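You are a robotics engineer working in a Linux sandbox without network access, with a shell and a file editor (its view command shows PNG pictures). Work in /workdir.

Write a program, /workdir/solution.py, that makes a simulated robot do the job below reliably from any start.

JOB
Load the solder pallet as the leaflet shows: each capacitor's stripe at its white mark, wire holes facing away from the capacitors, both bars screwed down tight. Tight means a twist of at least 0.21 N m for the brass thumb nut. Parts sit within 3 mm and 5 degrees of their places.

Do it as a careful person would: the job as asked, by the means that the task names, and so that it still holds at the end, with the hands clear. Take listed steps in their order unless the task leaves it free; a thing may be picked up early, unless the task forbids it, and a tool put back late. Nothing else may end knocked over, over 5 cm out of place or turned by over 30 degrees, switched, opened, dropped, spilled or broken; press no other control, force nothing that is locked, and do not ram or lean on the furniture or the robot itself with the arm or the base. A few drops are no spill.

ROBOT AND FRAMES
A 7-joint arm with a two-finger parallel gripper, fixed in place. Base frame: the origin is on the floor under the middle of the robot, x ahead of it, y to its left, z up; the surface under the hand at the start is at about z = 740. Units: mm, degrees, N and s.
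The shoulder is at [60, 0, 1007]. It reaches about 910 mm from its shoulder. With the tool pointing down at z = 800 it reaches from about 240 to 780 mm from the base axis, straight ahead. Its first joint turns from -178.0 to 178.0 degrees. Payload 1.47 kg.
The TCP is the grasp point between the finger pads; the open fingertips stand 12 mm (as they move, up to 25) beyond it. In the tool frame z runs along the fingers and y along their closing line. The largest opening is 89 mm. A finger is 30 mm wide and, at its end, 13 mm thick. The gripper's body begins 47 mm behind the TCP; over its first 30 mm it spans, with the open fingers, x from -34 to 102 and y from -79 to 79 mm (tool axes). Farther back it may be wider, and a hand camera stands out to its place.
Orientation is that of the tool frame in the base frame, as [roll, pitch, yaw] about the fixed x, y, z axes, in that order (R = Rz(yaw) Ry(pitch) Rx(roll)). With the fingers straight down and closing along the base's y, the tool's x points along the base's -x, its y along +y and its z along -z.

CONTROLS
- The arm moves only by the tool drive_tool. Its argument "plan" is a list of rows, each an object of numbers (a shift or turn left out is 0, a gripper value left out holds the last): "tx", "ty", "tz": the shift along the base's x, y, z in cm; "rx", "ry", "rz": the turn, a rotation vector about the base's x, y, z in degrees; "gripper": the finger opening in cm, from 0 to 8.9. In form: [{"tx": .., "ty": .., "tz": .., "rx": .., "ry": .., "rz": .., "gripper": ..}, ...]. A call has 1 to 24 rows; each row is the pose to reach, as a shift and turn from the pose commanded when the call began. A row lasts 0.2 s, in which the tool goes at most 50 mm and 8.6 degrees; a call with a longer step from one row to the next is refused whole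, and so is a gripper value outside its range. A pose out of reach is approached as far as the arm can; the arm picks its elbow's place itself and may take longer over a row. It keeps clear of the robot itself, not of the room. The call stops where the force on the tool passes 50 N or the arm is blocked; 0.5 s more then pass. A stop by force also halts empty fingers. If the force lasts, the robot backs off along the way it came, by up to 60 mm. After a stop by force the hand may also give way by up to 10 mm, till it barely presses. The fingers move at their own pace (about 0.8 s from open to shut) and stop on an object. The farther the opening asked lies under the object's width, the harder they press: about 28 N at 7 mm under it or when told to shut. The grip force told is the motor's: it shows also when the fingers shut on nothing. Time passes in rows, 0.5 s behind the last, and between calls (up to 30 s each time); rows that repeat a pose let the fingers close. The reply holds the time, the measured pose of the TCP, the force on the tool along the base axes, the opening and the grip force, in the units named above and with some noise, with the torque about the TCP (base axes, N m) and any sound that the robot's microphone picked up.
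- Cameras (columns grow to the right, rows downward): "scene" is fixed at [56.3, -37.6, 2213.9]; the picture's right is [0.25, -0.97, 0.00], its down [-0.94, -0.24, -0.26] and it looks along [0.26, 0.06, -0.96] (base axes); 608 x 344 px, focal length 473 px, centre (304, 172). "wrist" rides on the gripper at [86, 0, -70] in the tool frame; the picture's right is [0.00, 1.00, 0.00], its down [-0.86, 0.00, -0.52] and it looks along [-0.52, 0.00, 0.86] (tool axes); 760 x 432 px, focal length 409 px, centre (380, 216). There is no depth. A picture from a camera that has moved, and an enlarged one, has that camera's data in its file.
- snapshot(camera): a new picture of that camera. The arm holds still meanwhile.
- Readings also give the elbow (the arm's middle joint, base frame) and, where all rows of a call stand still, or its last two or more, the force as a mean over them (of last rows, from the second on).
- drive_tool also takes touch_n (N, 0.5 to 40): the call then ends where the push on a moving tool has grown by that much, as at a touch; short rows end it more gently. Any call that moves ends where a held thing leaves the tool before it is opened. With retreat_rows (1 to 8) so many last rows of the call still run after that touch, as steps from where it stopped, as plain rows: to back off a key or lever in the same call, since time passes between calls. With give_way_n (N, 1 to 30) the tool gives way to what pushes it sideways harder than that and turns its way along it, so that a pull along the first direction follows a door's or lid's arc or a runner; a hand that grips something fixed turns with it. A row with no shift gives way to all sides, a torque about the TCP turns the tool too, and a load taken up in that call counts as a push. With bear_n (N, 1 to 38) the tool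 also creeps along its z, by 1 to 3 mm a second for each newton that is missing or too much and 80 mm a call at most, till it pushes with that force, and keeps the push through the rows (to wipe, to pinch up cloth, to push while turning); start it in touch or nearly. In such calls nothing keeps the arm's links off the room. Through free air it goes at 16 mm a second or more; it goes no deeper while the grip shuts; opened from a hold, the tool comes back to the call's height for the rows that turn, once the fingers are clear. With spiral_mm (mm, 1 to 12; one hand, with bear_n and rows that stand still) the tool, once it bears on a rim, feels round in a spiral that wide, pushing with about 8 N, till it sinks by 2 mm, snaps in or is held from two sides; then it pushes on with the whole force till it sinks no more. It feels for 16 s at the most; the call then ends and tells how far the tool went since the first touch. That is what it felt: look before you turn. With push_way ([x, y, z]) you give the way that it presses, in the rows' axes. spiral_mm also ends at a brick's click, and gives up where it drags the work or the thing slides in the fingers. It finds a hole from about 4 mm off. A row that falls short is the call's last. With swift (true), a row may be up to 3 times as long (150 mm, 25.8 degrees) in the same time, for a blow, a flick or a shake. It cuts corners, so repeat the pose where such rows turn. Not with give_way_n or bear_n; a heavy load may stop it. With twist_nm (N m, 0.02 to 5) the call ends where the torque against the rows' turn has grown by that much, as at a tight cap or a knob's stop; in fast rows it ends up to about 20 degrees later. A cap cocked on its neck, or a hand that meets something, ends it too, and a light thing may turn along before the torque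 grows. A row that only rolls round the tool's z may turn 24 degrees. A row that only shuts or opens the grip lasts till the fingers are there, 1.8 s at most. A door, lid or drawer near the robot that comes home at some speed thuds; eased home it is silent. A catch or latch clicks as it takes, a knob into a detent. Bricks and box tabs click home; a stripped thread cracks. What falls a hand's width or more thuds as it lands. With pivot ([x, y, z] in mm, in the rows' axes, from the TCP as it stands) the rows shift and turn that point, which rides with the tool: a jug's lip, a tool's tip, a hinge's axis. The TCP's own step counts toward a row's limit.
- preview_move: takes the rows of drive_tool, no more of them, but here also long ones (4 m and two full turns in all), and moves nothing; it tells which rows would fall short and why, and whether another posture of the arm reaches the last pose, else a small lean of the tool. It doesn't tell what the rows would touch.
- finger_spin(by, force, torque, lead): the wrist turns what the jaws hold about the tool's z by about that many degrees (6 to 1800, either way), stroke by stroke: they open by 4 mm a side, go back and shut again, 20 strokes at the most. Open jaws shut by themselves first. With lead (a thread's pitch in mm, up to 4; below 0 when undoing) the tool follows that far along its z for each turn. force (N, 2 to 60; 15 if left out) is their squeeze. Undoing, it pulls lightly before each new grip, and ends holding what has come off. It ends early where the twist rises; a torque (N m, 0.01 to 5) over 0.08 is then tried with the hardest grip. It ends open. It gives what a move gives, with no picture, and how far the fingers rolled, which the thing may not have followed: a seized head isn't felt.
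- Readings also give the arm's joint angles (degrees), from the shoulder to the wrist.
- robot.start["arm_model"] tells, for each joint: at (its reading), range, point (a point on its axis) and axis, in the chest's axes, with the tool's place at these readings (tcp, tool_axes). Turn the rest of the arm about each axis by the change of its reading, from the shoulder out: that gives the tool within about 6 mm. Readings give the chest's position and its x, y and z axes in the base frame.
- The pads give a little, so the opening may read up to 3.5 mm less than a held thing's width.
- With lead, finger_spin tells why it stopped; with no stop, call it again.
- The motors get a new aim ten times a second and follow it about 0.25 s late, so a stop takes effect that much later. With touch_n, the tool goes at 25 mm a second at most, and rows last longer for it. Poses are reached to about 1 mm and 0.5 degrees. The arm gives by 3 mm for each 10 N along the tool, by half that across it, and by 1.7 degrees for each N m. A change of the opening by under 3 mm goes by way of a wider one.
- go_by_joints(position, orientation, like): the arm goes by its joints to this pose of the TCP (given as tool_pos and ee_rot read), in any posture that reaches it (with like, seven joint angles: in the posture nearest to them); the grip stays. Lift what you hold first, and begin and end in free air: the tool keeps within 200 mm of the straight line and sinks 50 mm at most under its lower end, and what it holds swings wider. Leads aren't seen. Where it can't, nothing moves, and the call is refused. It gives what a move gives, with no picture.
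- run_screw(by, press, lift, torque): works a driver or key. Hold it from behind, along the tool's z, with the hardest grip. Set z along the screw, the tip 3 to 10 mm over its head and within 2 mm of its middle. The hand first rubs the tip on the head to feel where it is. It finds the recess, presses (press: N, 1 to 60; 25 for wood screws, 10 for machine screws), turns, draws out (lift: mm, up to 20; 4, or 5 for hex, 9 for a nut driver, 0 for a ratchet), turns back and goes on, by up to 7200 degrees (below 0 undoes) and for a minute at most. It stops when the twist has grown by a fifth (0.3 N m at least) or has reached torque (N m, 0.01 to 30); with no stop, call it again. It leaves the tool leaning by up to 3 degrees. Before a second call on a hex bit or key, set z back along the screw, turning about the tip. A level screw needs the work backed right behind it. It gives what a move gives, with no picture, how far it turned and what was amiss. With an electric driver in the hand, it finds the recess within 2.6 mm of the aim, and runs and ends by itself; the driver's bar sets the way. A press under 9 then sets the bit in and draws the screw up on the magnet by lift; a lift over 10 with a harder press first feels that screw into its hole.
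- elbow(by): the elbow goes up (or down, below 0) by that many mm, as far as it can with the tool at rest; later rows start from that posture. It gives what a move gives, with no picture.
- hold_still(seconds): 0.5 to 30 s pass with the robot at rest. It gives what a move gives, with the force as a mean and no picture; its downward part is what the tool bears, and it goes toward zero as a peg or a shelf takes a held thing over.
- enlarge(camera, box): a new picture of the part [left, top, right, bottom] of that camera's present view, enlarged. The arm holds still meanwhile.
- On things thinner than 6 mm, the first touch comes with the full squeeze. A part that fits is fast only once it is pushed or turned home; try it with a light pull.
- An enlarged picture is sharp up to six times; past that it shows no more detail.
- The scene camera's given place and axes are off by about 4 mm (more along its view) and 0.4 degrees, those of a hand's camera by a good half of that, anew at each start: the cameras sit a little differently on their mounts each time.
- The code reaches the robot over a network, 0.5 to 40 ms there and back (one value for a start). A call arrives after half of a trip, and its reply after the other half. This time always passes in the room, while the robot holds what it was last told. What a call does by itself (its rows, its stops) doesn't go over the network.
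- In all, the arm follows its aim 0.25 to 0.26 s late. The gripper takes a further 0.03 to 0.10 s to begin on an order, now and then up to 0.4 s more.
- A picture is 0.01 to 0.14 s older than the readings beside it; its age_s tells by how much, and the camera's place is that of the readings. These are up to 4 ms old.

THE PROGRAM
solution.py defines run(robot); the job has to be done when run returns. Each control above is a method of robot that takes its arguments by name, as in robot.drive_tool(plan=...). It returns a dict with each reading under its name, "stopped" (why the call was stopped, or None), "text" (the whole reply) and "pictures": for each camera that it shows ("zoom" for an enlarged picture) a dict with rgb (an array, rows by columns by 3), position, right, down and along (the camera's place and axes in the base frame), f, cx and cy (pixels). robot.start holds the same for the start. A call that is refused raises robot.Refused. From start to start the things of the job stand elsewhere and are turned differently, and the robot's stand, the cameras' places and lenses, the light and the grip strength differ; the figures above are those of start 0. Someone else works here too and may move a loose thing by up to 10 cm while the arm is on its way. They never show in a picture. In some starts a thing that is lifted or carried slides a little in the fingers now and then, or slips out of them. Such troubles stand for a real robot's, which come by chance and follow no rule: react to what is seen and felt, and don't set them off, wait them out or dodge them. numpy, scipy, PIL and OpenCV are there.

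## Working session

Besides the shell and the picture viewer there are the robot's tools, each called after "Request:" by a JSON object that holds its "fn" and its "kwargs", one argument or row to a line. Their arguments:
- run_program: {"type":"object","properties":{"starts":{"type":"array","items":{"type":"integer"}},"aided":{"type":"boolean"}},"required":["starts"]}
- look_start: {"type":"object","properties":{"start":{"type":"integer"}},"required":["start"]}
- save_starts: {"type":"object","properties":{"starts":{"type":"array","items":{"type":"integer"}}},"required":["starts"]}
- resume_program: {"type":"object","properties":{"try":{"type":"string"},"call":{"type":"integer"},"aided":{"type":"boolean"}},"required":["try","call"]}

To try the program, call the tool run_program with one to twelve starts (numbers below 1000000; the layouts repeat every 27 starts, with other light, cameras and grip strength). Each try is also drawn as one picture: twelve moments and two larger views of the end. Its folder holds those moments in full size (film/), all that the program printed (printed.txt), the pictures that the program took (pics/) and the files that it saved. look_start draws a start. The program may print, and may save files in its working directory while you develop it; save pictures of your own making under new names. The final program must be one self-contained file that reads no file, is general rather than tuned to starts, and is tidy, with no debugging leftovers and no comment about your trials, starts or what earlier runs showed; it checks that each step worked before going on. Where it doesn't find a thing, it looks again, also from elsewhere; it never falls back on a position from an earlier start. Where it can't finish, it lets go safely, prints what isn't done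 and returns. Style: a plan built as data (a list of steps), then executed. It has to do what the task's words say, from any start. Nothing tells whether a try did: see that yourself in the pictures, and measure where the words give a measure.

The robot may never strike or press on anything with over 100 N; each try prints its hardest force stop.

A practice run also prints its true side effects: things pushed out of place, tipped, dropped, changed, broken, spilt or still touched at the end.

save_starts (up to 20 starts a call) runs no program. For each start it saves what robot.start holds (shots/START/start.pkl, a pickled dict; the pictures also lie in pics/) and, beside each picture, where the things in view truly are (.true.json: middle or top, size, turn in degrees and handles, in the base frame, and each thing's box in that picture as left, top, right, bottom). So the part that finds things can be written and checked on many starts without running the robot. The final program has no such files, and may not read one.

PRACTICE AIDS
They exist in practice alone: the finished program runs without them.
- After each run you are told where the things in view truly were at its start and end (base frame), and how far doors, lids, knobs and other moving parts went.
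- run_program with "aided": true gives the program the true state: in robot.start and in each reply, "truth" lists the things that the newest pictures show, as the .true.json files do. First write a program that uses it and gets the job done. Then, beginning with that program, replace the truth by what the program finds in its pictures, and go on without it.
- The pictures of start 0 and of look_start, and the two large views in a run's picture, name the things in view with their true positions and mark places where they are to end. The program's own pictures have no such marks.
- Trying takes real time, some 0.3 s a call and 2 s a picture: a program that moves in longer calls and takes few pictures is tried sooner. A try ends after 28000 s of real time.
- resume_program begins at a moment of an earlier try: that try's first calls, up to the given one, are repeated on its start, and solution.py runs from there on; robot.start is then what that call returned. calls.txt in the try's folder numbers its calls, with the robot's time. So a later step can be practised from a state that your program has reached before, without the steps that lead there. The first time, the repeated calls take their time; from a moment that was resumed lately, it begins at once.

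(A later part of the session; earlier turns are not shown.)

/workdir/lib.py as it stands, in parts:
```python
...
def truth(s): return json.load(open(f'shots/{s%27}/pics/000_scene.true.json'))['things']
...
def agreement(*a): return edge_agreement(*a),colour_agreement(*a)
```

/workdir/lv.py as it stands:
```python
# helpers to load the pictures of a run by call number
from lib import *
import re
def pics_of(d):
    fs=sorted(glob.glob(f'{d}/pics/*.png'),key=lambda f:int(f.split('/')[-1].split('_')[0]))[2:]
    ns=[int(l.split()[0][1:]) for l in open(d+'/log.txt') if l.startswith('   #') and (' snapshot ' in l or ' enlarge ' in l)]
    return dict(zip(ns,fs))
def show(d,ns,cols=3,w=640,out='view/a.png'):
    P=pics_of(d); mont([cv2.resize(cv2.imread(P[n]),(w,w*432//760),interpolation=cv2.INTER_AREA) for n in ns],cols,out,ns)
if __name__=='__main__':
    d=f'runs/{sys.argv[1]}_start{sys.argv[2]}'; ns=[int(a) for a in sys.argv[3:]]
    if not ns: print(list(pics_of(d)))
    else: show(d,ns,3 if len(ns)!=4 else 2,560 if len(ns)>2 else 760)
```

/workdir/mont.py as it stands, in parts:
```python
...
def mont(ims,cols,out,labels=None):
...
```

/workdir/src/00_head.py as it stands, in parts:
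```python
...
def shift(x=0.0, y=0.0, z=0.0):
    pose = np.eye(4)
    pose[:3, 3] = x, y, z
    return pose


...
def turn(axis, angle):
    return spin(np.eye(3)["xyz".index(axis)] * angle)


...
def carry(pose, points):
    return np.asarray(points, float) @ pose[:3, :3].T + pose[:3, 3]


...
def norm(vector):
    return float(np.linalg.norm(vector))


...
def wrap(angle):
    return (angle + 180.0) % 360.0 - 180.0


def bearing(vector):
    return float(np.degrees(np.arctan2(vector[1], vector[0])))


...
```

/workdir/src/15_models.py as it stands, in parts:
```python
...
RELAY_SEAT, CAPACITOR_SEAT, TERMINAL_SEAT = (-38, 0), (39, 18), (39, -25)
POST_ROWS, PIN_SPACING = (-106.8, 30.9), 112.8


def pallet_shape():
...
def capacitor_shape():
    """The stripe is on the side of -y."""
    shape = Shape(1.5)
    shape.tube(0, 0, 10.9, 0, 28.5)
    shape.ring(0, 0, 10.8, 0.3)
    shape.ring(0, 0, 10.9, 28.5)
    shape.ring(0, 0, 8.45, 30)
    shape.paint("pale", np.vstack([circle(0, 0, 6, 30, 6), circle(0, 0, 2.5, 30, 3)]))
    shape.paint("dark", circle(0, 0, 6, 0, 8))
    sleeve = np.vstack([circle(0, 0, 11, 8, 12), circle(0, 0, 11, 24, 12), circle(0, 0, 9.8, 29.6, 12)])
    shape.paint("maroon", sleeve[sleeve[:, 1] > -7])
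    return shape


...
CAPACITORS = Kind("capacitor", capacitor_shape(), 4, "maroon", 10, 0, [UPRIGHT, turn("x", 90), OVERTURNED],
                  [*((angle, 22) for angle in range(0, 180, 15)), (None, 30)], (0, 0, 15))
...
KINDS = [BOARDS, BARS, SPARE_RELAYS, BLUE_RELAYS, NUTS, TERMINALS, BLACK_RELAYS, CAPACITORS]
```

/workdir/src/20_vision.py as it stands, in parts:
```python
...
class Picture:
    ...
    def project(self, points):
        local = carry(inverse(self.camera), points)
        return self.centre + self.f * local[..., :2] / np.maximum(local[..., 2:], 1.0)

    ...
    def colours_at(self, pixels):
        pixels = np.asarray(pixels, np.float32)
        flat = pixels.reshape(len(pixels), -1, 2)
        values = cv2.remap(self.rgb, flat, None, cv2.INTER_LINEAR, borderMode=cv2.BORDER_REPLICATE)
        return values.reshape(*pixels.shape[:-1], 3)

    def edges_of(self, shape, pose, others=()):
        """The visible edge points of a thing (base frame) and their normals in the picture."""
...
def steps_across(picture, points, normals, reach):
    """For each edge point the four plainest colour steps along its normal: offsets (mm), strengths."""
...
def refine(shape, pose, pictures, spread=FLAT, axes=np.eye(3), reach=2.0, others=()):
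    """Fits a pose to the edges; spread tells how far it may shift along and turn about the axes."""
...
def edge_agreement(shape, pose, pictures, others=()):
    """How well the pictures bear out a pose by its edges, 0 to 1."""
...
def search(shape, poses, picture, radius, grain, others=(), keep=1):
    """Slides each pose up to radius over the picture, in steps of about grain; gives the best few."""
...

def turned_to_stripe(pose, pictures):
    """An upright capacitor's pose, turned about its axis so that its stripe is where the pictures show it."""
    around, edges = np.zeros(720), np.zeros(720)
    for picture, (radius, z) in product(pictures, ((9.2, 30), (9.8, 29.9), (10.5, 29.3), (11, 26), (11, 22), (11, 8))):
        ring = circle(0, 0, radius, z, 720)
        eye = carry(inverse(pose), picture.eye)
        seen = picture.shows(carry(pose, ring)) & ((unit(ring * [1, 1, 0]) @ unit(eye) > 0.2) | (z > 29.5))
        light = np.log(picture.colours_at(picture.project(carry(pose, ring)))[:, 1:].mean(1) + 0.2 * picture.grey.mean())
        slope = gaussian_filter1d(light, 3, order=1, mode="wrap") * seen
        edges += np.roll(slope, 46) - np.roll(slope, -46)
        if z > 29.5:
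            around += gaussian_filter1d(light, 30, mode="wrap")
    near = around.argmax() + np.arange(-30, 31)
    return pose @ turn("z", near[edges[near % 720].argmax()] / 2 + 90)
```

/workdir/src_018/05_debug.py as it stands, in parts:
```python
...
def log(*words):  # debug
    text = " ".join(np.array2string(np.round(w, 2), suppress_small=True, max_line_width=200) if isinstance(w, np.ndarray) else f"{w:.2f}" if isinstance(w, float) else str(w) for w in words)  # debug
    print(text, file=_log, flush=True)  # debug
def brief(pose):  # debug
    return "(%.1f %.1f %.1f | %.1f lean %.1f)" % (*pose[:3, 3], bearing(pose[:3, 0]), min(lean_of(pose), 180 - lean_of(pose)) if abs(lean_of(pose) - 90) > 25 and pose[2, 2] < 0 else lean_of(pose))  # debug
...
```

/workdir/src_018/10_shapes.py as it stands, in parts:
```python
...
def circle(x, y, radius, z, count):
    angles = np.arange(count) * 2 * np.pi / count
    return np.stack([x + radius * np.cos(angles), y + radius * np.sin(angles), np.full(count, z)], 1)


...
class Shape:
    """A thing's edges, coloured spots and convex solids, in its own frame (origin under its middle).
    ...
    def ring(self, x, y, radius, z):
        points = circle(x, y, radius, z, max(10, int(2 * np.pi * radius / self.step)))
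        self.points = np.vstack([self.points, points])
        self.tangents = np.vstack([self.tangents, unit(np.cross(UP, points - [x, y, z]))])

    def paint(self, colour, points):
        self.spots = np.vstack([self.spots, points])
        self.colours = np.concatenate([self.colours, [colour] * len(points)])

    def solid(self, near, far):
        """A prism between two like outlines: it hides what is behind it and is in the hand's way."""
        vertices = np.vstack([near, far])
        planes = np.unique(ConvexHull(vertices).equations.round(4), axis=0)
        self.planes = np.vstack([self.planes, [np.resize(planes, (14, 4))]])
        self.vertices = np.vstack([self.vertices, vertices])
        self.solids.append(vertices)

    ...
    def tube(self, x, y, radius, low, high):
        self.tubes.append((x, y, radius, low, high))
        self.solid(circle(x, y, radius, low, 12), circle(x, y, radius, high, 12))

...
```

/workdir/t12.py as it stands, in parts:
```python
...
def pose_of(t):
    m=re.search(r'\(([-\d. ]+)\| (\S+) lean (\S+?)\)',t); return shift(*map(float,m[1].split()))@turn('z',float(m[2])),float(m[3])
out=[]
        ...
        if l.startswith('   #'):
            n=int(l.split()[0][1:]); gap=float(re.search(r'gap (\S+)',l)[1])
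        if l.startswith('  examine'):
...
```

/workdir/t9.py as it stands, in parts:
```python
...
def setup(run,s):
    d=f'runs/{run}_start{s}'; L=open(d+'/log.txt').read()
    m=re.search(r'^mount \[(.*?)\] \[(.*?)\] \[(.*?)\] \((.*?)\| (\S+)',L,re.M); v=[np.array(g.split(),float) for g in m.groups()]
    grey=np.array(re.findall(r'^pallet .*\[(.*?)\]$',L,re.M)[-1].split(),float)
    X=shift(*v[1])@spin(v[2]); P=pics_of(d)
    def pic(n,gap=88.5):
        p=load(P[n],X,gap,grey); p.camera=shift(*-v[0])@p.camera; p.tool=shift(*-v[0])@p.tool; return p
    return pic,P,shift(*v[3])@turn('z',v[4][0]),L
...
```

View /workdir/view/a.png

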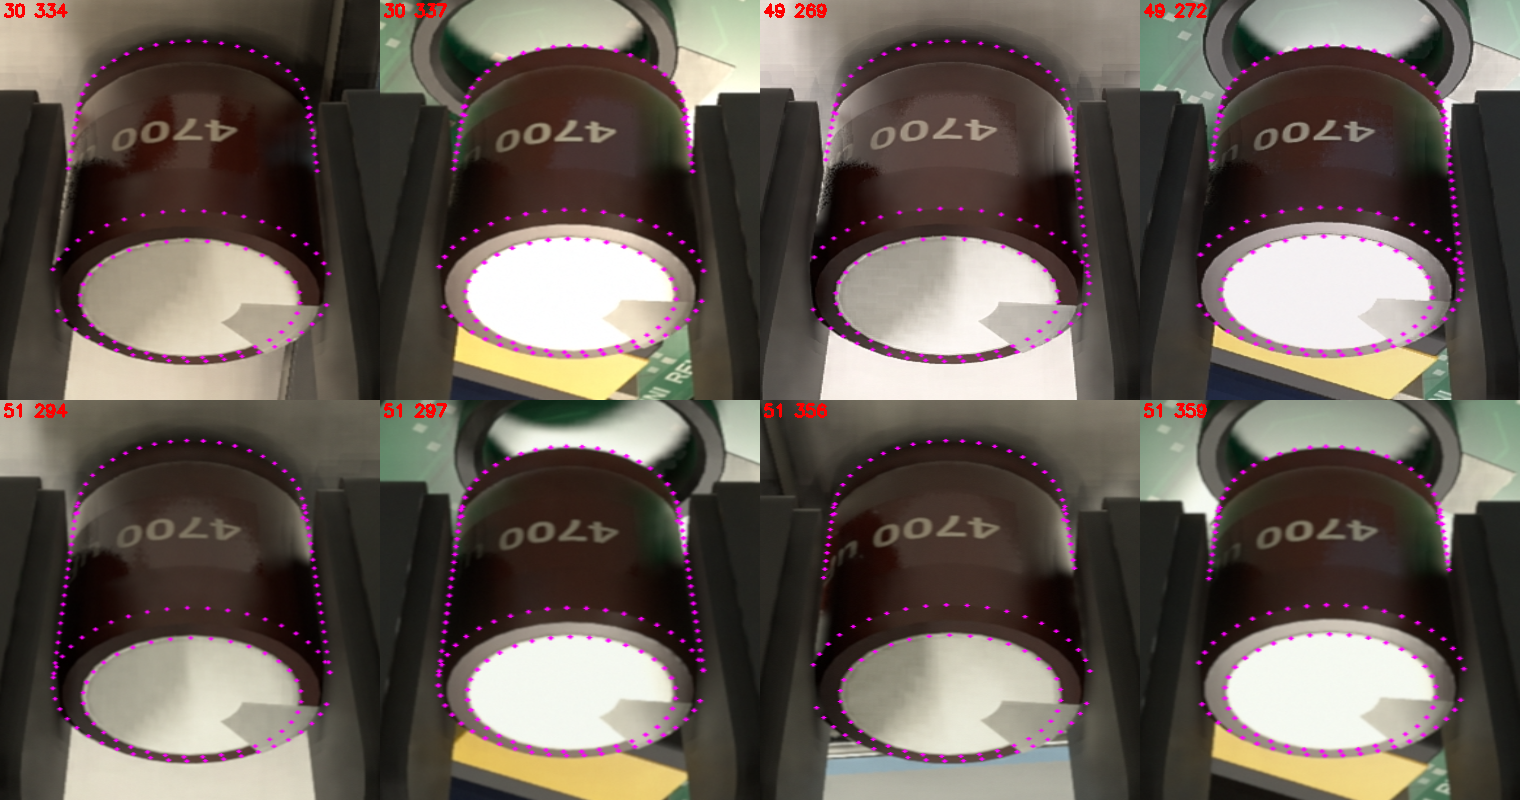

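```bash
cd /workdir && export OMP_NUM_THREADS=1 OPENBLAS_NUM_THREADS=1 && cat > t13.py <<'E'
from t9 import *
pic,P,pal,L=setup('018',49)
ims=[]
ls=L.splitlines()
for i,l in enumerate(ls):
    if l.startswith('   #'): n=int(l.split()[0][1:])
    if l.startswith('  examine capacitor') or l.startswith('  study cap'): print(n,l[:150])
a=cv2.imread(P[272]); print(a.shape)
b=cv2.imread(P[269])
g=lambda im:(255*(im/255.)**.55).astype(np.uint8)
cv2.imwrite('view/a.png',np.hstack([cv2.resize(g(x)[:,200:560],None,fx=2,fy=2,interpolation=cv2.INTER_CUBIC) for x in (a,b)]))
E
python t13.py
```

```text
242   examine capacitor 0.67 (506.7 200.2 752.0 | -0.0 lean 0.0) free 0.01 (506.8 200.2 752.3 | -0.0 lean 0.1)
262   examine capacitor 0.68 (600.7 -1.0 752.6 | -89.9 lean 0.0) free 0.07 (600.5 0.9 754.5 | -89.9 lean 1.3)
264   examine capacitor 0.68 (531.2 261.0 752.0 | 0.0 lean 0.0) free -0.01 (531.4 261.0 752.4 | 0.0 lean 0.2)
347   examine capacitor 0.60 (609.8 258.1 752.0 | -0.0 lean 0.0) free 0.04 (609.4 256.9 751.6 | -0.0 lean 2.3)
370   examine capacitor 0.72 (601.9 -138.6 752.6 | -90.0 lean 0.0) free 0.04 (601.1 -137.0 754.3 | -90.0 lean 1.6)
375   examine capacitor 0.17 (583.3 122.6 750.9 | -161.6 lean 90.0) free 0.01 (583.8 122.6 749.9 | -161.8 lean 89.5)
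383   study capacitor 0.26 (568.0 151.1 750.9 | 42.3 lean 90.0) free 0.37 (589.7 125.2 759.6 | -143.5 lean 63.5)
(432, 760, 3)
```

View /workdir/view/a.png

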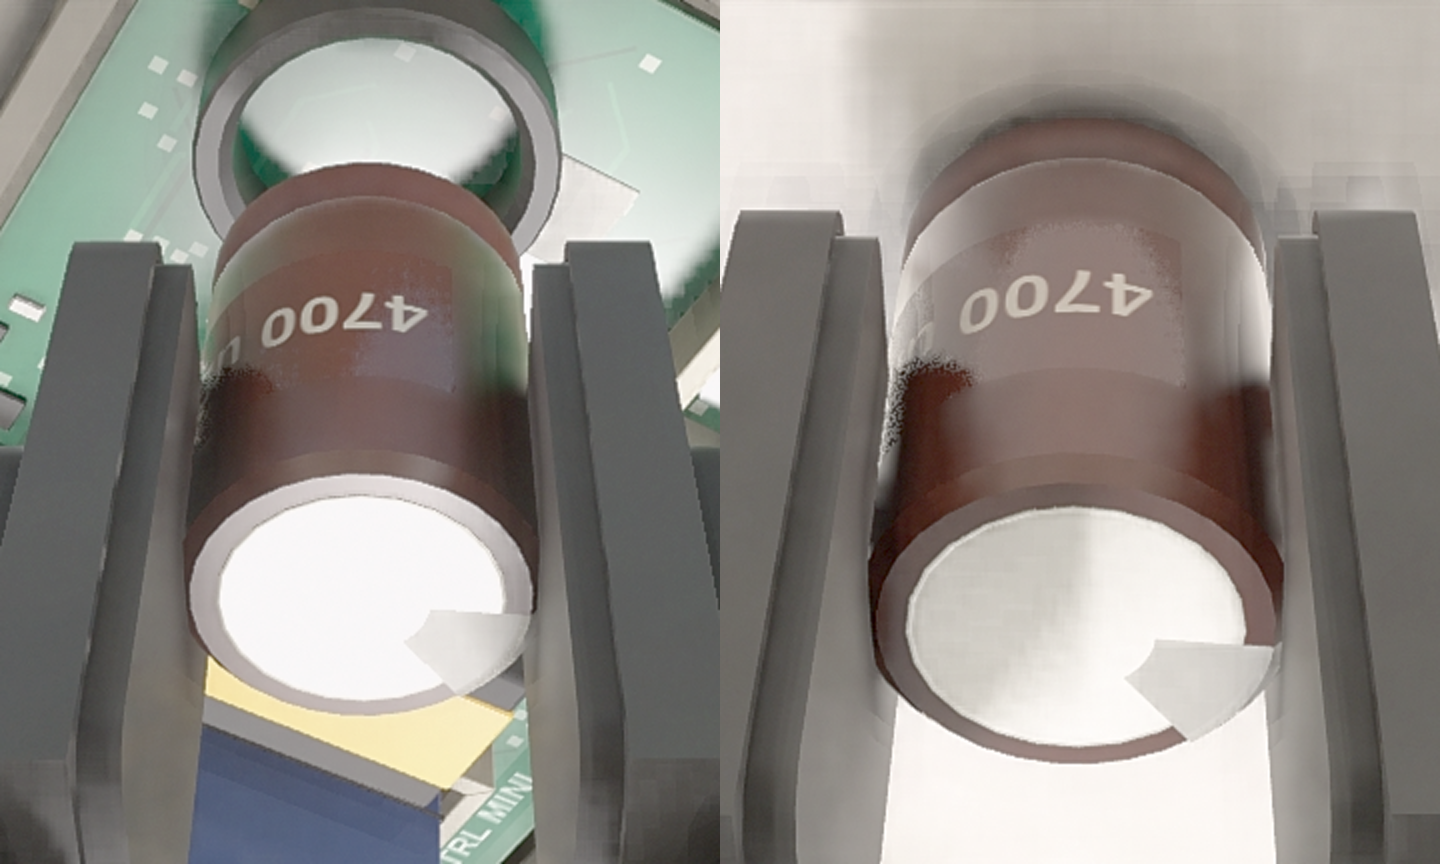

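```bash
cd /workdir && export OMP_NUM_THREADS=1 OPENBLAS_NUM_THREADS=1 && cat > t13.py <<'E'
from t9 import *
def pose_of(t):
    m=re.search(r'\(([-\d. ]+)\| (\S+) lean (\S+?)\)',t); return shift(*map(float,m[1].split()))@turn('z',float(m[2])),float(m[3])
def ringshape(r,z):
    s=Shape(.8); s.solid(circle(0,0,10.6,0.5,12),circle(0,0,10.6,28.5,12)); s.ring(0,0,r,z); return s
data=[]
for s in (28,30,44,49,51):
    pic,P,pal,L=setup('018',int(s)); L=L.splitlines()
    for i,l in enumerate(L):
        if l.startswith('   #'): n=int(l.split()[0][1:]); gap=float(re.search(r'gap (\S+)',l)[1])
        if l.startswith('  examine'):
            kind=next(k for k in KINDS if l.startswith('  examine '+k.name)); T,lean=pose_of(l)
        if (l.startswith('  in hand') or l.startswith('  examine')) and lean<1 and kind is CAPACITORS:
            p=pic(n,gap); d=ringshape(8.45,30); T2=T
            for reach in (1.5,1,.6): T2=refine(d,T2,[p],(1.5,1.5,0,0,0,0),reach=reach)
            if edge_agreement(d,T2,[p])>.7: data.append((p,T2,l.startswith('  in hand')))
print(len(data))
def sharp(shape,T,p):
    pts,nr=p.edges_of(shape,T)
    if len(pts)<5: return 0
    o,st=steps_across(p,pts,nr,.6); return (st*np.exp(-.5*(o/.15)**2)).max(1).mean()
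for name,rs,zs in (('disc',np.arange(8.2,8.8,.1),[29.8,30,30.2]),('top',np.arange(9.6,10.7,.1),np.arange(29.4,30.3,.2)),('cham',np.arange(10.6,11.3,.1),np.arange(28,29.6,.2)),('crimp',np.arange(10.6,11.3,.1),np.arange(3,7,.25)),('base',np.arange(10,11.3,.1),np.arange(-.5,1.5,.25))):
    R=sorted(((np.mean([sharp(ringshape(r,z),T,p) for p,T,h in data[::2]]),r,z) for r in rs for z in zs),reverse=True)
    print(name,np.round(R[:5],2).tolist())
E
time python t13.py
```

```text
59
disc [[0.85, 8.5, 30.0], [0.77, 8.4, 30.0], [0.73, 8.5, 29.8], [0.71, 8.5, 30.2], [0.7, 8.4, 30.2]]
top [[0.65, 10.0, 30.0], [0.65, 10.0, 29.8], [0.62, 9.9, 30.0], [0.61, 9.9, 29.8], [0.55, 10.0, 30.2]]
cham [[0.72, 10.9, 28.8], [0.7, 10.9, 29.0], [0.69, 11.0, 28.8], [0.69, 11.0, 29.0], [0.62, 10.9, 28.6]]
crimp [[0.77, 11.0, 5.25], [0.76, 10.9, 5.0], [0.74, 11.0, 5.5], [0.74, 11.1, 5.5], [0.73, 10.8, 4.75]]
base [[0.61, 10.9, 1.0], [0.61, 10.8, 0.75], [0.59, 11.0, 1.25], [0.59, 10.7, 0.5], [0.56, 10.9, 0.75]]
real	0m42.708s
user	0m40.118s
sys	0m2.553s
```

```bash
cd /workdir && export OMP_NUM_THREADS=1 OPENBLAS_NUM_THREADS=1 && python - <<'E'
f='src/15_models.py'; s=open(f).read()
a=s.index('    shape.tube(0, 0, 10.9, 0, 28.5)'); b=s.index('    shape.paint("pale", np.vstack([circle(0, 0, 6, 30, 6)')
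s=s[:a]+'''    shape.tube(0, 0, 10.95, 0, 28.9)
    shape.solid(circle(0, 0, 10, 28, 12), circle(0, 0, 10, 30, 12))
    for radius, z in ((10.85, 0.85), (11, 5.2), (10.95, 28.9), (10, 29.9), (8.5, 30)):
        shape.ring(0, 0, radius, z)
'''+s[b:]
open(f,'w').write(s)
E
python t11.py 018 30 49 51 | grep capac; cat > t14.py <<'E'
from t9 import *
import pickle
def pose_of(t):
    m=re.search(r'\(([-\d. ]+)\| (\S+) lean (\S+?)\)',t); return shift(*map(float,m[1].split()))@turn('z',float(m[2])),float(m[3])
def cases(run,starts):
  for s in starts:
    pic,P,pal,L=setup(run,int(s)); L=L.splitlines()
    tr=[t for t in truth(s) if 'capacitor' in t['name']]
    for i,l in enumerate(L):
        if l.startswith('   #'): n=int(l.split()[0][1:]); gap=float(re.search(r'gap (\S+)',l)[1])
        if l.startswith('  examine'): kind=next(k for k in KINDS if l.startswith('  examine '+k.name))
        if l.startswith('  stripe'): T,lean=pose_of(l)
        if (l.startswith('  in hand') or l.startswith('  stripe')) and kind is CAPACITORS:
            p=pic(n,gap); T2=T
            for reach in (1.5,1): T2=refine(kind.shape,T2,[p],(1.5,1.5,0,0,0,0),reach=reach)
            yield s,n,l.split()[0],p,T2,tr
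if __name__=='__main__':
  print(truth(28)[0])
  for s,n,w,p,T,tr in cases('018',(28,30,44,49,51)):
    t=[t for t in tr if norm(np.array(list(t.values())[1][:2])-T[:2,3])<6] if 0 else ''
    print(s,n,w,brief(T),'%.2f %.2f'%agreement(CAPACITORS.shape,T,[p]),'%.1f'%bearing(turned_to_stripe(T,[p])[:3,0]))
E
python t14.py
```

```text
30 337 capacitor 0.65 0.54 0.58 [-0.1 -0.   0. ] [ 0.  -0.2 -0. ] 0.2s | old: 0.45 0.57 3.60 [-4.89 -0.07  1.31] [-0.   -8.42 -0.  ]
30 393 capacitor 0.65 0.78 0.79 [-0.1 -0.   0. ] [-0.  -0.1  0. ] 0.1s | old: 0.54 0.64 1.76 [-0.6   0.04  1.64] [-0.  4. -0.]
49 272 capacitor 0.68 0.62 0.61 [-0.1 -0.   0.1] [ 0.  -0.1 -0. ] 0.1s | old: 0.46 0.58 3.47 [-5.02 -0.08  1.64] [-0.   -8.07 -0.  ]
51 359 capacitor 0.75 0.48 0.53 [-0.2 -0.   0.1] [ 0.  -0.3  0. ] 1.1s | old: 0.41 0.49 2.46 [-5.4   0.02  3.03] [ 0.   -4.35  0.  ]
{'name': 'small circuit board', 'centre': [414.0, -513.0, 753.0], 'size': [120.0, 80.0, 26.0], 'yaw': 101.0, 'tilt': 0, 'foot_top_z': [740.0, 766.0], 'box': [305, 263, 357, 309]}
28 311 stripe (575.1 262.7 752.0 | -127.0 lean 0.0) 0.87 0.70 -127.0
28 318 in (575.4 262.8 752.0 | -127.0 lean 0.0) 0.89 0.91 -127.5
28 332 stripe (601.5 -0.1 752.6 | -92.5 lean 0.0) 0.85 0.84 -92.5
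28 335 stripe (486.5 278.3 752.0 | -156.5 lean 0.0) 0.85 0.85 -156.0
28 342 in (486.6 278.3 752.0 | -156.5 lean 0.0) 0.91 0.90 -104.0
28 356 stripe (600.4 -137.9 752.6 | -87.9 lean 0.0) 0.84 0.86 -87.4
28 358 stripe (506.5 342.7 752.0 | 88.5 lean 0.0) 0.87 0.69 88.0
28 363 in (506.5 343.0 752.0 | 88.5 lean 0.0) 0.93 0.79 87.0
28 378 stripe (487.8 1.3 752.6 | -91.0 lean 0.0) 0.88 0.73 -91.0
28 382 stripe (759.3 327.1 740.0 | -115.5 lean 0.0) 0.90 0.61 -115.5
28 393 in (759.8 326.6 740.0 | -115.5 lean 0.0) 0.88 0.63 -115.5
28 403 stripe (399.5 -479.1 740.0 | -153.5 lean 0.0) 0.90 0.75 -150.0
28 409 in (399.3 -478.0 740.0 | -153.5 lean 0.0) 0.91 0.83 -97.0
28 423 stripe (488.7 -138.5 752.6 | -86.5 lean 0.0) 0.84 0.84 -86.5
28 425 stripe (488.5 -138.6 752.6 | -89.5 lean 0.0) 0.84 0.86 -89.5
30 308 stripe (407.6 274.5 752.0 | -90.0 lean 0.0) 0.79 0.78 -89.5
30 314 in (407.8 275.0 752.0 | -90.0 lean 0.0) 0.90 0.90 -0.0
30 327 stripe (550.0 100.3 752.6 | -89.7 lean 0.0) 0.79 0.77 -89.2
30 329 stripe (603.5 269.8 752.0 | -27.0 lean 0.0) 0.80 0.80 -26.5
30 334 in (603.4 270.7 752.0 | -27.0 lean 0.0) 0.86 0.88 -26.5
30 404 stripe (481.1 360.8 752.0 | -29.0 lean 0.0) 0.77 0.75 -30.0
30 408 in (480.9 360.4 752.0 | -29.0 lean 0.0) 0.83 0.84 -31.5
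30 423 stripe (550.8 -39.0 752.6 | -91.6 lean 0.0) 0.86 0.58 -92.1
30 450 stripe (449.5 -439.6 740.0 | -76.0 lean 0.0) 0.85 0.67 -76.0
30 455 in (449.1 -439.9 740.0 | -76.0 lean 0.0) 0.90 0.80 -23.0
30 469 stripe (438.1 100.1 752.6 | -90.2 lean 0.0) 0.80 0.76 -89.7
30 472 stripe (357.8 -465.3 740.0 | -151.0 lean 0.0) 0.86 0.75 -150.5
30 478 in (357.9 -466.6 740.0 | -151.0 lean 0.0) 0.89 0.67 -33.0
44 283 stripe (320.1 260.7 752.0 | -100.0 lean 0.0) 0.82 0.79 -99.5
44 291 in (319.0 261.0 752.0 | -100.0 lean 0.0) 0.91 0.94 172.5
44 300 stripe (451.7 -0.2 752.6 | -91.3 lean 0.0) 0.86 0.57 -90.8
44 303 stripe (378.6 279.7 752.0 | 10.0 lean 0.0) 0.86 0.91 10.0
44 307 in (378.6 279.0 752.0 | 10.0 lean 0.0) 0.90 0.91 11.0
44 321 stripe (450.0 -138.1 752.6 | -87.4 lean 0.0) 0.81 0.84 -87.9
44 324 stripe (437.7 277.9 752.0 | 76.5 lean 0.0) 0.83 0.88 76.5
44 331 in (437.4 278.1 752.0 | 76.5 lean 0.0) 0.90 0.85 13.5
44 347 stripe (337.8 0.6 752.6 | -88.2 lean 0.0) 0.85 0.58 -88.2
44 350 stripe (603.6 216.0 740.0 | 17.5 lean 0.0) 0.86 0.68 18.0
44 354 in (603.4 214.2 740.0 | 17.5 lean 0.0) 0.91 0.79 18.0
44 368 stripe (339.0 -138.6 752.6 | -88.3 lean 0.0) 0.84 0.79 -88.3
49 242 stripe (506.8 200.2 752.0 | -141.5 lean 0.0) 0.85 0.76 -141.0
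49 248 in (506.2 200.7 752.0 | -141.5 lean 0.0) 0.89 0.86 122.5
49 262 stripe (600.5 -0.9 752.6 | -89.4 lean 0.0) 0.81 0.84 -89.4
49 264 stripe (531.3 261.1 752.0 | -30.0 lean 0.0) 0.82 0.73 -30.5
49 269 in (531.5 261.4 752.0 | -30.0 lean 0.0) 0.87 0.85 -30.5
49 347 stripe (609.9 258.2 752.0 | 152.5 lean 0.0) 0.81 0.82 152.5
49 356 in (610.0 258.5 752.0 | 152.5 lean 0.0) 0.87 0.90 -107.0
49 370 stripe (602.0 -138.6 752.6 | -91.5 lean 0.0) 0.81 0.84 -90.5
51 288 stripe (479.5 356.0 752.0 | -29.5 lean 0.0) 0.77 0.73 -30.5
51 294 in (479.5 356.2 752.0 | -29.5 lean 0.0) 0.79 0.87 -31.0
51 308 stripe (550.9 100.8 752.6 | -91.5 lean 0.0) 0.84 0.63 -91.5
51 310 stripe (540.6 355.1 752.0 | -126.0 lean 0.0) 0.81 0.78 -125.5
51 317 in (539.5 354.8 752.0 | -126.0 lean 0.0) 0.81 0.87 -125.0
51 331 stripe (551.6 -39.0 752.6 | -89.5 lean 0.0) 0.79 0.86 -92.5
51 333 stripe (565.0 453.9 752.0 | 14.0 lean 0.0) 0.79 0.92 13.5
51 339 in (565.3 454.0 752.0 | 14.0 lean 0.0) 0.81 0.89 12.5
51 349 stripe (438.3 99.6 752.6 | -90.9 lean 0.0) 0.82 0.73 -90.4
51 351 stripe (372.2 375.1 752.0 | -37.0 lean 0.0) 0.84 0.87 -37.5
51 356 in (372.2 375.6 752.0 | -37.0 lean 0.0) 0.84 0.90 -37.5
51 371 stripe (439.9 -38.3 752.6 | -90.5 lean 0.0) 0.83 0.70 -90.5
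```

```bash
cd /workdir && export OMP_NUM_THREADS=1 OPENBLAS_NUM_THREADS=1 && cat > t15.py <<'E'
from t14 import *
ims=[];lab=[]
for s,n,w,p,T,tr in cases('018',(28,30,44,49,51)):
    if (s,n) in ((28,342),(28,409),(30,314),(30,455),(44,291),(44,331),(49,248),(49,356),(28,403),(28,423),(28,425),(30,423),(44,300),(44,347),(51,331),(51,308),(30,404),(49,370)):
        uv=p.project(carry(T,CAPACITORS.shape.vertices)); c=(uv.min(0)+uv.max(0))/2; h=np.ptp(uv,axis=0).max()*.6
        im=cv2.imread(p.name); M=np.array([[128/h,0,128-c[0]*128/h],[0,128/h,128-c[1]*128/h]]); ims.append(cv2.warpAffine(im,M,(256,256),flags=cv2.INTER_CUBIC)); lab.append(f'{s} {n}')
mont(ims,6,'view/a.png',lab)
E
python t15.py
```

```text
(no output)
```

View /workdir/view/a.png

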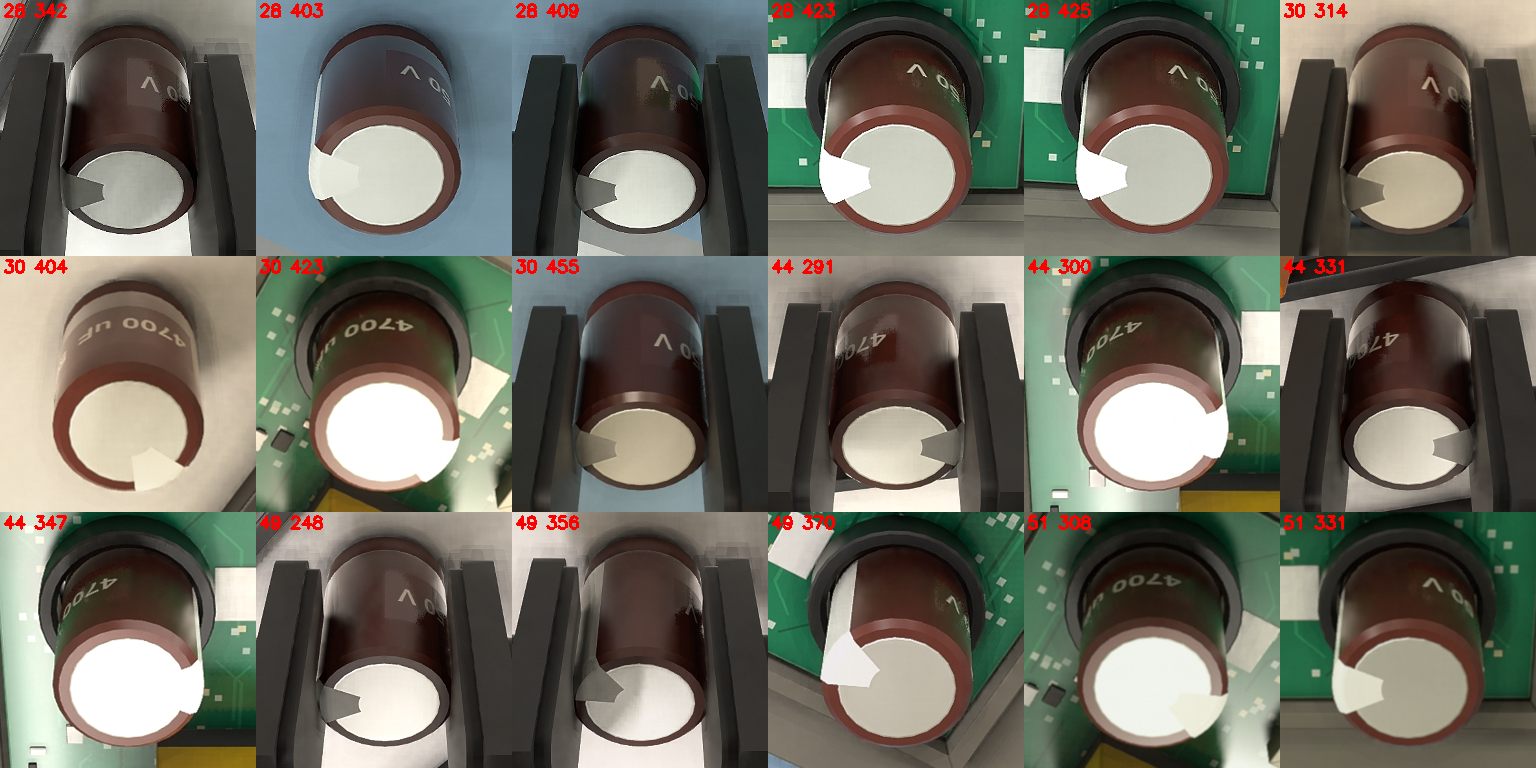

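```bash
cd /workdir && export OMP_NUM_THREADS=1 OPENBLAS_NUM_THREADS=1 && cat > t15.py <<'E'
from t14 import *
def edges(pose,p,r,z,coarse):
    ring=circle(0,0,r,z,720)
    light=p.colours_at(p.project(carry(pose,ring)))[:,1:].mean(1)
    light=np.log(light+.2*p.grey.mean())
    slope=np.roll(gaussian_filter1d(light,3,order=1,mode='wrap'),90-coarse)[:180]
    a,b=slope[20:70].argmax()+20,110+slope[110:160].argmin()
    return (a+b)/4-45+coarse/2+90,(b-a)/4
E=[]
for s,n,w,p,T,tr in cases('018',(28,30,44,49,51)):
    if w!='stripe': continue
    t=[t['yaw'] for t in tr if norm(np.array(t['centre'][:2])-T[:2,3])<6]
    yaw=bearing(T[:3,0]); old=bearing(turned_to_stripe(T,[p])[:3,0])
    R=np.array([edges(T,p,r,z,540) for r,z in ((8.9,30),(9.3,30),(9.7,29.95),(10.45,29.45))]); R[:,0]=wrap(R[:,0]+yaw)
    ref=t[0] if t else -90 if abs(T[2,3]-752.6)<.1 else np.nan
    print(s,n,'truth' if t else '     ',ref,'old %.1f'%wrap(old-ref),wrap(R[:,0]-ref).round(1),R[:,1])
E
python t15.py
```

```text
28 311 truth -127.0 old -0.0 [0.  0.  0.  0.2] [24.   24.   24.   24.25]
28 332       -90 old -2.5 [0.2 0.5 0.5 0.2] [24.75 24.5  24.5  24.75]
28 335 truth -155.0 old -1.0 [-0.2  0.   0.   0. ] [24.75 24.5  24.5  24.5 ]
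28 356       -90 old 2.6 [2.4 2.4 2.4 2.6] [24.25 24.25 24.25 24.5 ]
28 358 truth 88.0 old 0.0 [ 0.  -0.2  0.   0. ] [24.   24.25 24.   24.  ]
28 378       -90 old -1.0 [-0.8 -0.8 -1.  -1. ] [24.25 24.25 24.   24.  ]
28 382 truth -116.0 old 0.5 [0.2 0.2 0.2 0.2] [24.25 24.25 24.25 24.25]
28 403       nan old nan [nan nan nan nan] [24.75 24.5  24.5  24.5 ]
28 423       -90 old 3.5 [3.5 3.5 3.8 4. ] [24.5  24.5  24.25 24.5 ]
28 425       -90 old 0.5 [3.5 3.5 3.8 3.5] [24.5  24.5  24.25 24.5 ]
30 308 truth -89.0 old -0.5 [-0.5 -0.5 -0.5 -0.5] [24.5 24.5 24.5 24. ]
30 327       -90 old 0.8 [0.8 0.8 1.1 1.6] [24.5  24.5  24.75 24.75]
30 329 truth -26.0 old -0.5 [-0.5 -0.5 -0.5 -0.5] [24.5 24.5 24.5 24.5]
30 404 truth -30.0 old 0.0 [ 0.  -0.2 -0.5 -0.2] [24.5  24.75 24.5  24.25]
30 423       -90 old -2.1 [-2.4 -2.4 -2.4 -2.6] [24.25 24.25 24.25 25.  ]
30 450       nan old nan [nan nan nan nan] [24.5  24.5  24.25 24.  ]
30 469       -90 old 0.3 [0.3 0.3 0.3 1.1] [24.5  24.5  24.5  24.75]
30 472       nan old nan [nan nan nan nan] [25.   25.   25.25 25.  ]
44 283 truth -100.0 old 0.5 [-0.2 -0.2 -0.2 -0.2] [24.75 24.75 24.75 24.25]
44 300       -90 old -0.8 [-1.6 -1.3 -1.6 -1.3] [24.75 24.5  24.75 25.  ]
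44 303 truth 12.0 old -2.0 [0.2 0.2 0.5 0.2] [24.75 24.75 24.5  24.75]
44 321       -90 old 2.1 [2.8 2.8 2.8 3.1] [24.75 24.75 24.75 25.  ]
44 324 truth 76.0 old 0.5 [-0.5 -0.5 -0.5 -0.8] [24.5  24.5  24.5  24.75]
44 347       -90 old 1.8 [-1.2 -0.9 -1.2 -1.2] [25.   24.75 24.5  25.  ]
44 350 truth 18.0 old 0.0 [0. 0. 0. 0.] [24.5 24.5 24.5 24.5]
44 368       -90 old 1.7 [1.2 1.2 1.7 1.7] [24.5 24.5 24.5 25. ]
49 242 truth -142.0 old 1.0 [0.5 0.5 0.8 1. ] [24.5  24.5  24.25 24.5 ]
49 262       -90 old 0.6 [0.9 0.9 0.9 0.9] [24.75 24.75 24.75 24.75]
49 264 truth -30.0 old -0.5 [-0.2 -0.2 -0.2 -0.2] [24.25 24.25 24.25 24.25]
49 347 truth 153.0 old -0.5 [0.  0.2 0.2 0.2] [24.5  24.25 24.75 24.75]
49 370       -90 old -0.5 [0.8 0.8 1.  0.8] [24.75 24.75 25.   24.75]
51 288 truth -31.0 old 0.5 [0.2 0.2 0.2 0.2] [24.75 24.75 24.75 24.25]
51 308       -90 old -1.5 [-1.8 -1.8 -2.  -2. ] [24.25 24.25 24.   25.  ]
51 310 truth -126.0 old 0.5 [0.2 0.2 0.2 0. ] [24.75 24.75 24.75 24.5 ]
51 331       -90 old -2.5 [0.8 0.8 1.  1. ] [25.25 25.25 25.   25.5 ]
51 333 truth 13.0 old 0.5 [ 0.   0.  -0.2 -0.5] [25.   25.   24.75 25.  ]
51 349       -90 old -0.4 [-0.4 -0.4 -0.4 -0.6] [24.5  24.5  24.5  25.25]
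51 351 truth -37.0 old -0.5 [-0.5 -0.5 -0.8 -0.8] [25.   25.   24.75 24.75]
51 371       -90 old -0.5 [-0.8 -0.8 -1.  -1. ] [24.25 24.25 24.5  25.  ]
```

```bash
cd /workdir && export OMP_NUM_THREADS=1 OPENBLAS_NUM_THREADS=1 && python - <<'E'
f='src/20_vision.py'; s=open(f).read()
a=s.index('def turned_to_stripe')
s=s[:a]+'''def stripe_in(picture, pose):
    """Finds both edges of the stripe on an upright capacitor's rim: (their contrast, the pose turned to suit)."""
    rings = np.array([circle(0, 0, radius, 30, 720) for radius in (8.9, 9.3, 9.7)])
    light = picture.colours_at(picture.project(carry(pose, rings)))[..., 1:].mean((0, 2))
    slope = gaussian_filter1d(np.log(light + 0.2 * picture.grey.mean()), 4, order=1, mode="wrap")
    rising, falling = np.roll(slope, STRIPE_WIDTH), -np.roll(slope, -STRIPE_WIDTH)
    contrast = np.minimum(rising, falling)
    near = contrast.argmax() + np.arange(-10, 11)
    middle = np.mean([near[edge[near % 720].argmax()] for edge in (rising, falling)])
    return 10 * float(contrast.max()), pose @ turn("z", middle / 2 + 90)
'''
open(f,'w').write(s)
f='src/15_models.py'; s=open(f).read()
s=s.replace("POST_ROWS, PIN_SPACING = (-106.8, 30.9), 112.8\n","POST_ROWS, PIN_SPACING = (-106.8, 30.9), 112.8\nSTRIPE_WIDTH = 49  # degrees\n")
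open(f,'w').write(s)
E
cat > t15.py <<'E'
from t14 import *
for s,n,w,p,T,tr in cases('018',(28,30,44,49,51)):
    t=[t['yaw'] for t in tr if norm(np.array(t['centre'][:2])-T[:2,3])<6]
    ref=t[0] if t else -90 if abs(T[2,3]-752.6)<.1 else bearing(T[:3,0])
    c,U=stripe_in(p,T)
    print(f'{s}/{n} {w[:2]} {c:.2f} {wrap(bearing(U[:3,0])-ref):.1f}',end=' | ')
E
python t15.py
```

```text
28/311 st 0.90 -0.0 | 28/318 in 0.59 0.2 | 28/332 st 1.23 0.5 | 28/335 st 1.19 0.0 | 28/342 in 0.17 0.0 | 28/356 st 1.18 2.3 | 28/358 st 1.16 -0.2 | 28/363 in 0.85 -0.8 | 28/378 st 0.91 -1.0 | 28/382 st 0.89 0.2 | 28/393 in 0.86 0.2 | 28/403 st 0.85 3.5 | 28/409 in 0.44 3.2 | 28/423 st 1.16 3.5 | 28/425 st 1.16 3.5 | 30/308 st 1.09 -0.5 | 30/314 in 0.27 0.0 | 30/327 st 1.15 0.8 | 30/329 st 1.08 -0.5 | 30/334 in 0.71 -1.0 | 30/404 st 1.08 -0.2 | 30/408 in 0.71 -1.5 | 30/423 st 0.30 -2.4 | 30/450 st 0.84 0.0 | 30/455 in 0.36 0.8 | 30/469 st 1.10 0.3 | 30/472 st 1.02 2.0 | 30/478 in 0.21 2.2 | 44/283 st 1.16 -0.2 | 44/291 in 0.56 -0.2 | 44/300 st 0.55 -1.6 | 44/303 st 1.10 0.2 | 44/307 in 0.75 0.5 | 44/321 st 1.12 2.8 | 44/324 st 1.07 -0.5 | 44/331 in 0.32 -0.8 | 44/347 st 0.66 -0.9 | 44/350 st 1.09 0.0 | 44/354 in 0.69 0.2 | 44/368 st 0.83 1.2 | 49/242 st 1.06 0.5 | 49/248 in 0.28 1.2 | 49/262 st 1.09 0.8 | 49/264 st 1.03 -0.2 | 49/269 in 0.67 -0.2 | 49/347 st 1.13 0.2 | 49/356 in 0.67 0.8 | 49/370 st 1.11 0.8 | 51/288 st 1.06 0.2 | 51/294 in 0.59 -0.0 | 51/308 st 0.30 -1.8 | 51/310 st 0.94 0.2 | 51/317 in 0.41 1.2 | 51/331 st 1.08 0.7 | 51/333 st 1.03 0.0 | 51/339 in 0.59 0.0 | 51/349 st 0.47 -0.4 | 51/351 st 1.02 -0.5 | 51/356 in 0.61 -0.5 | 51/371 st 0.33 -0.8 | 
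```

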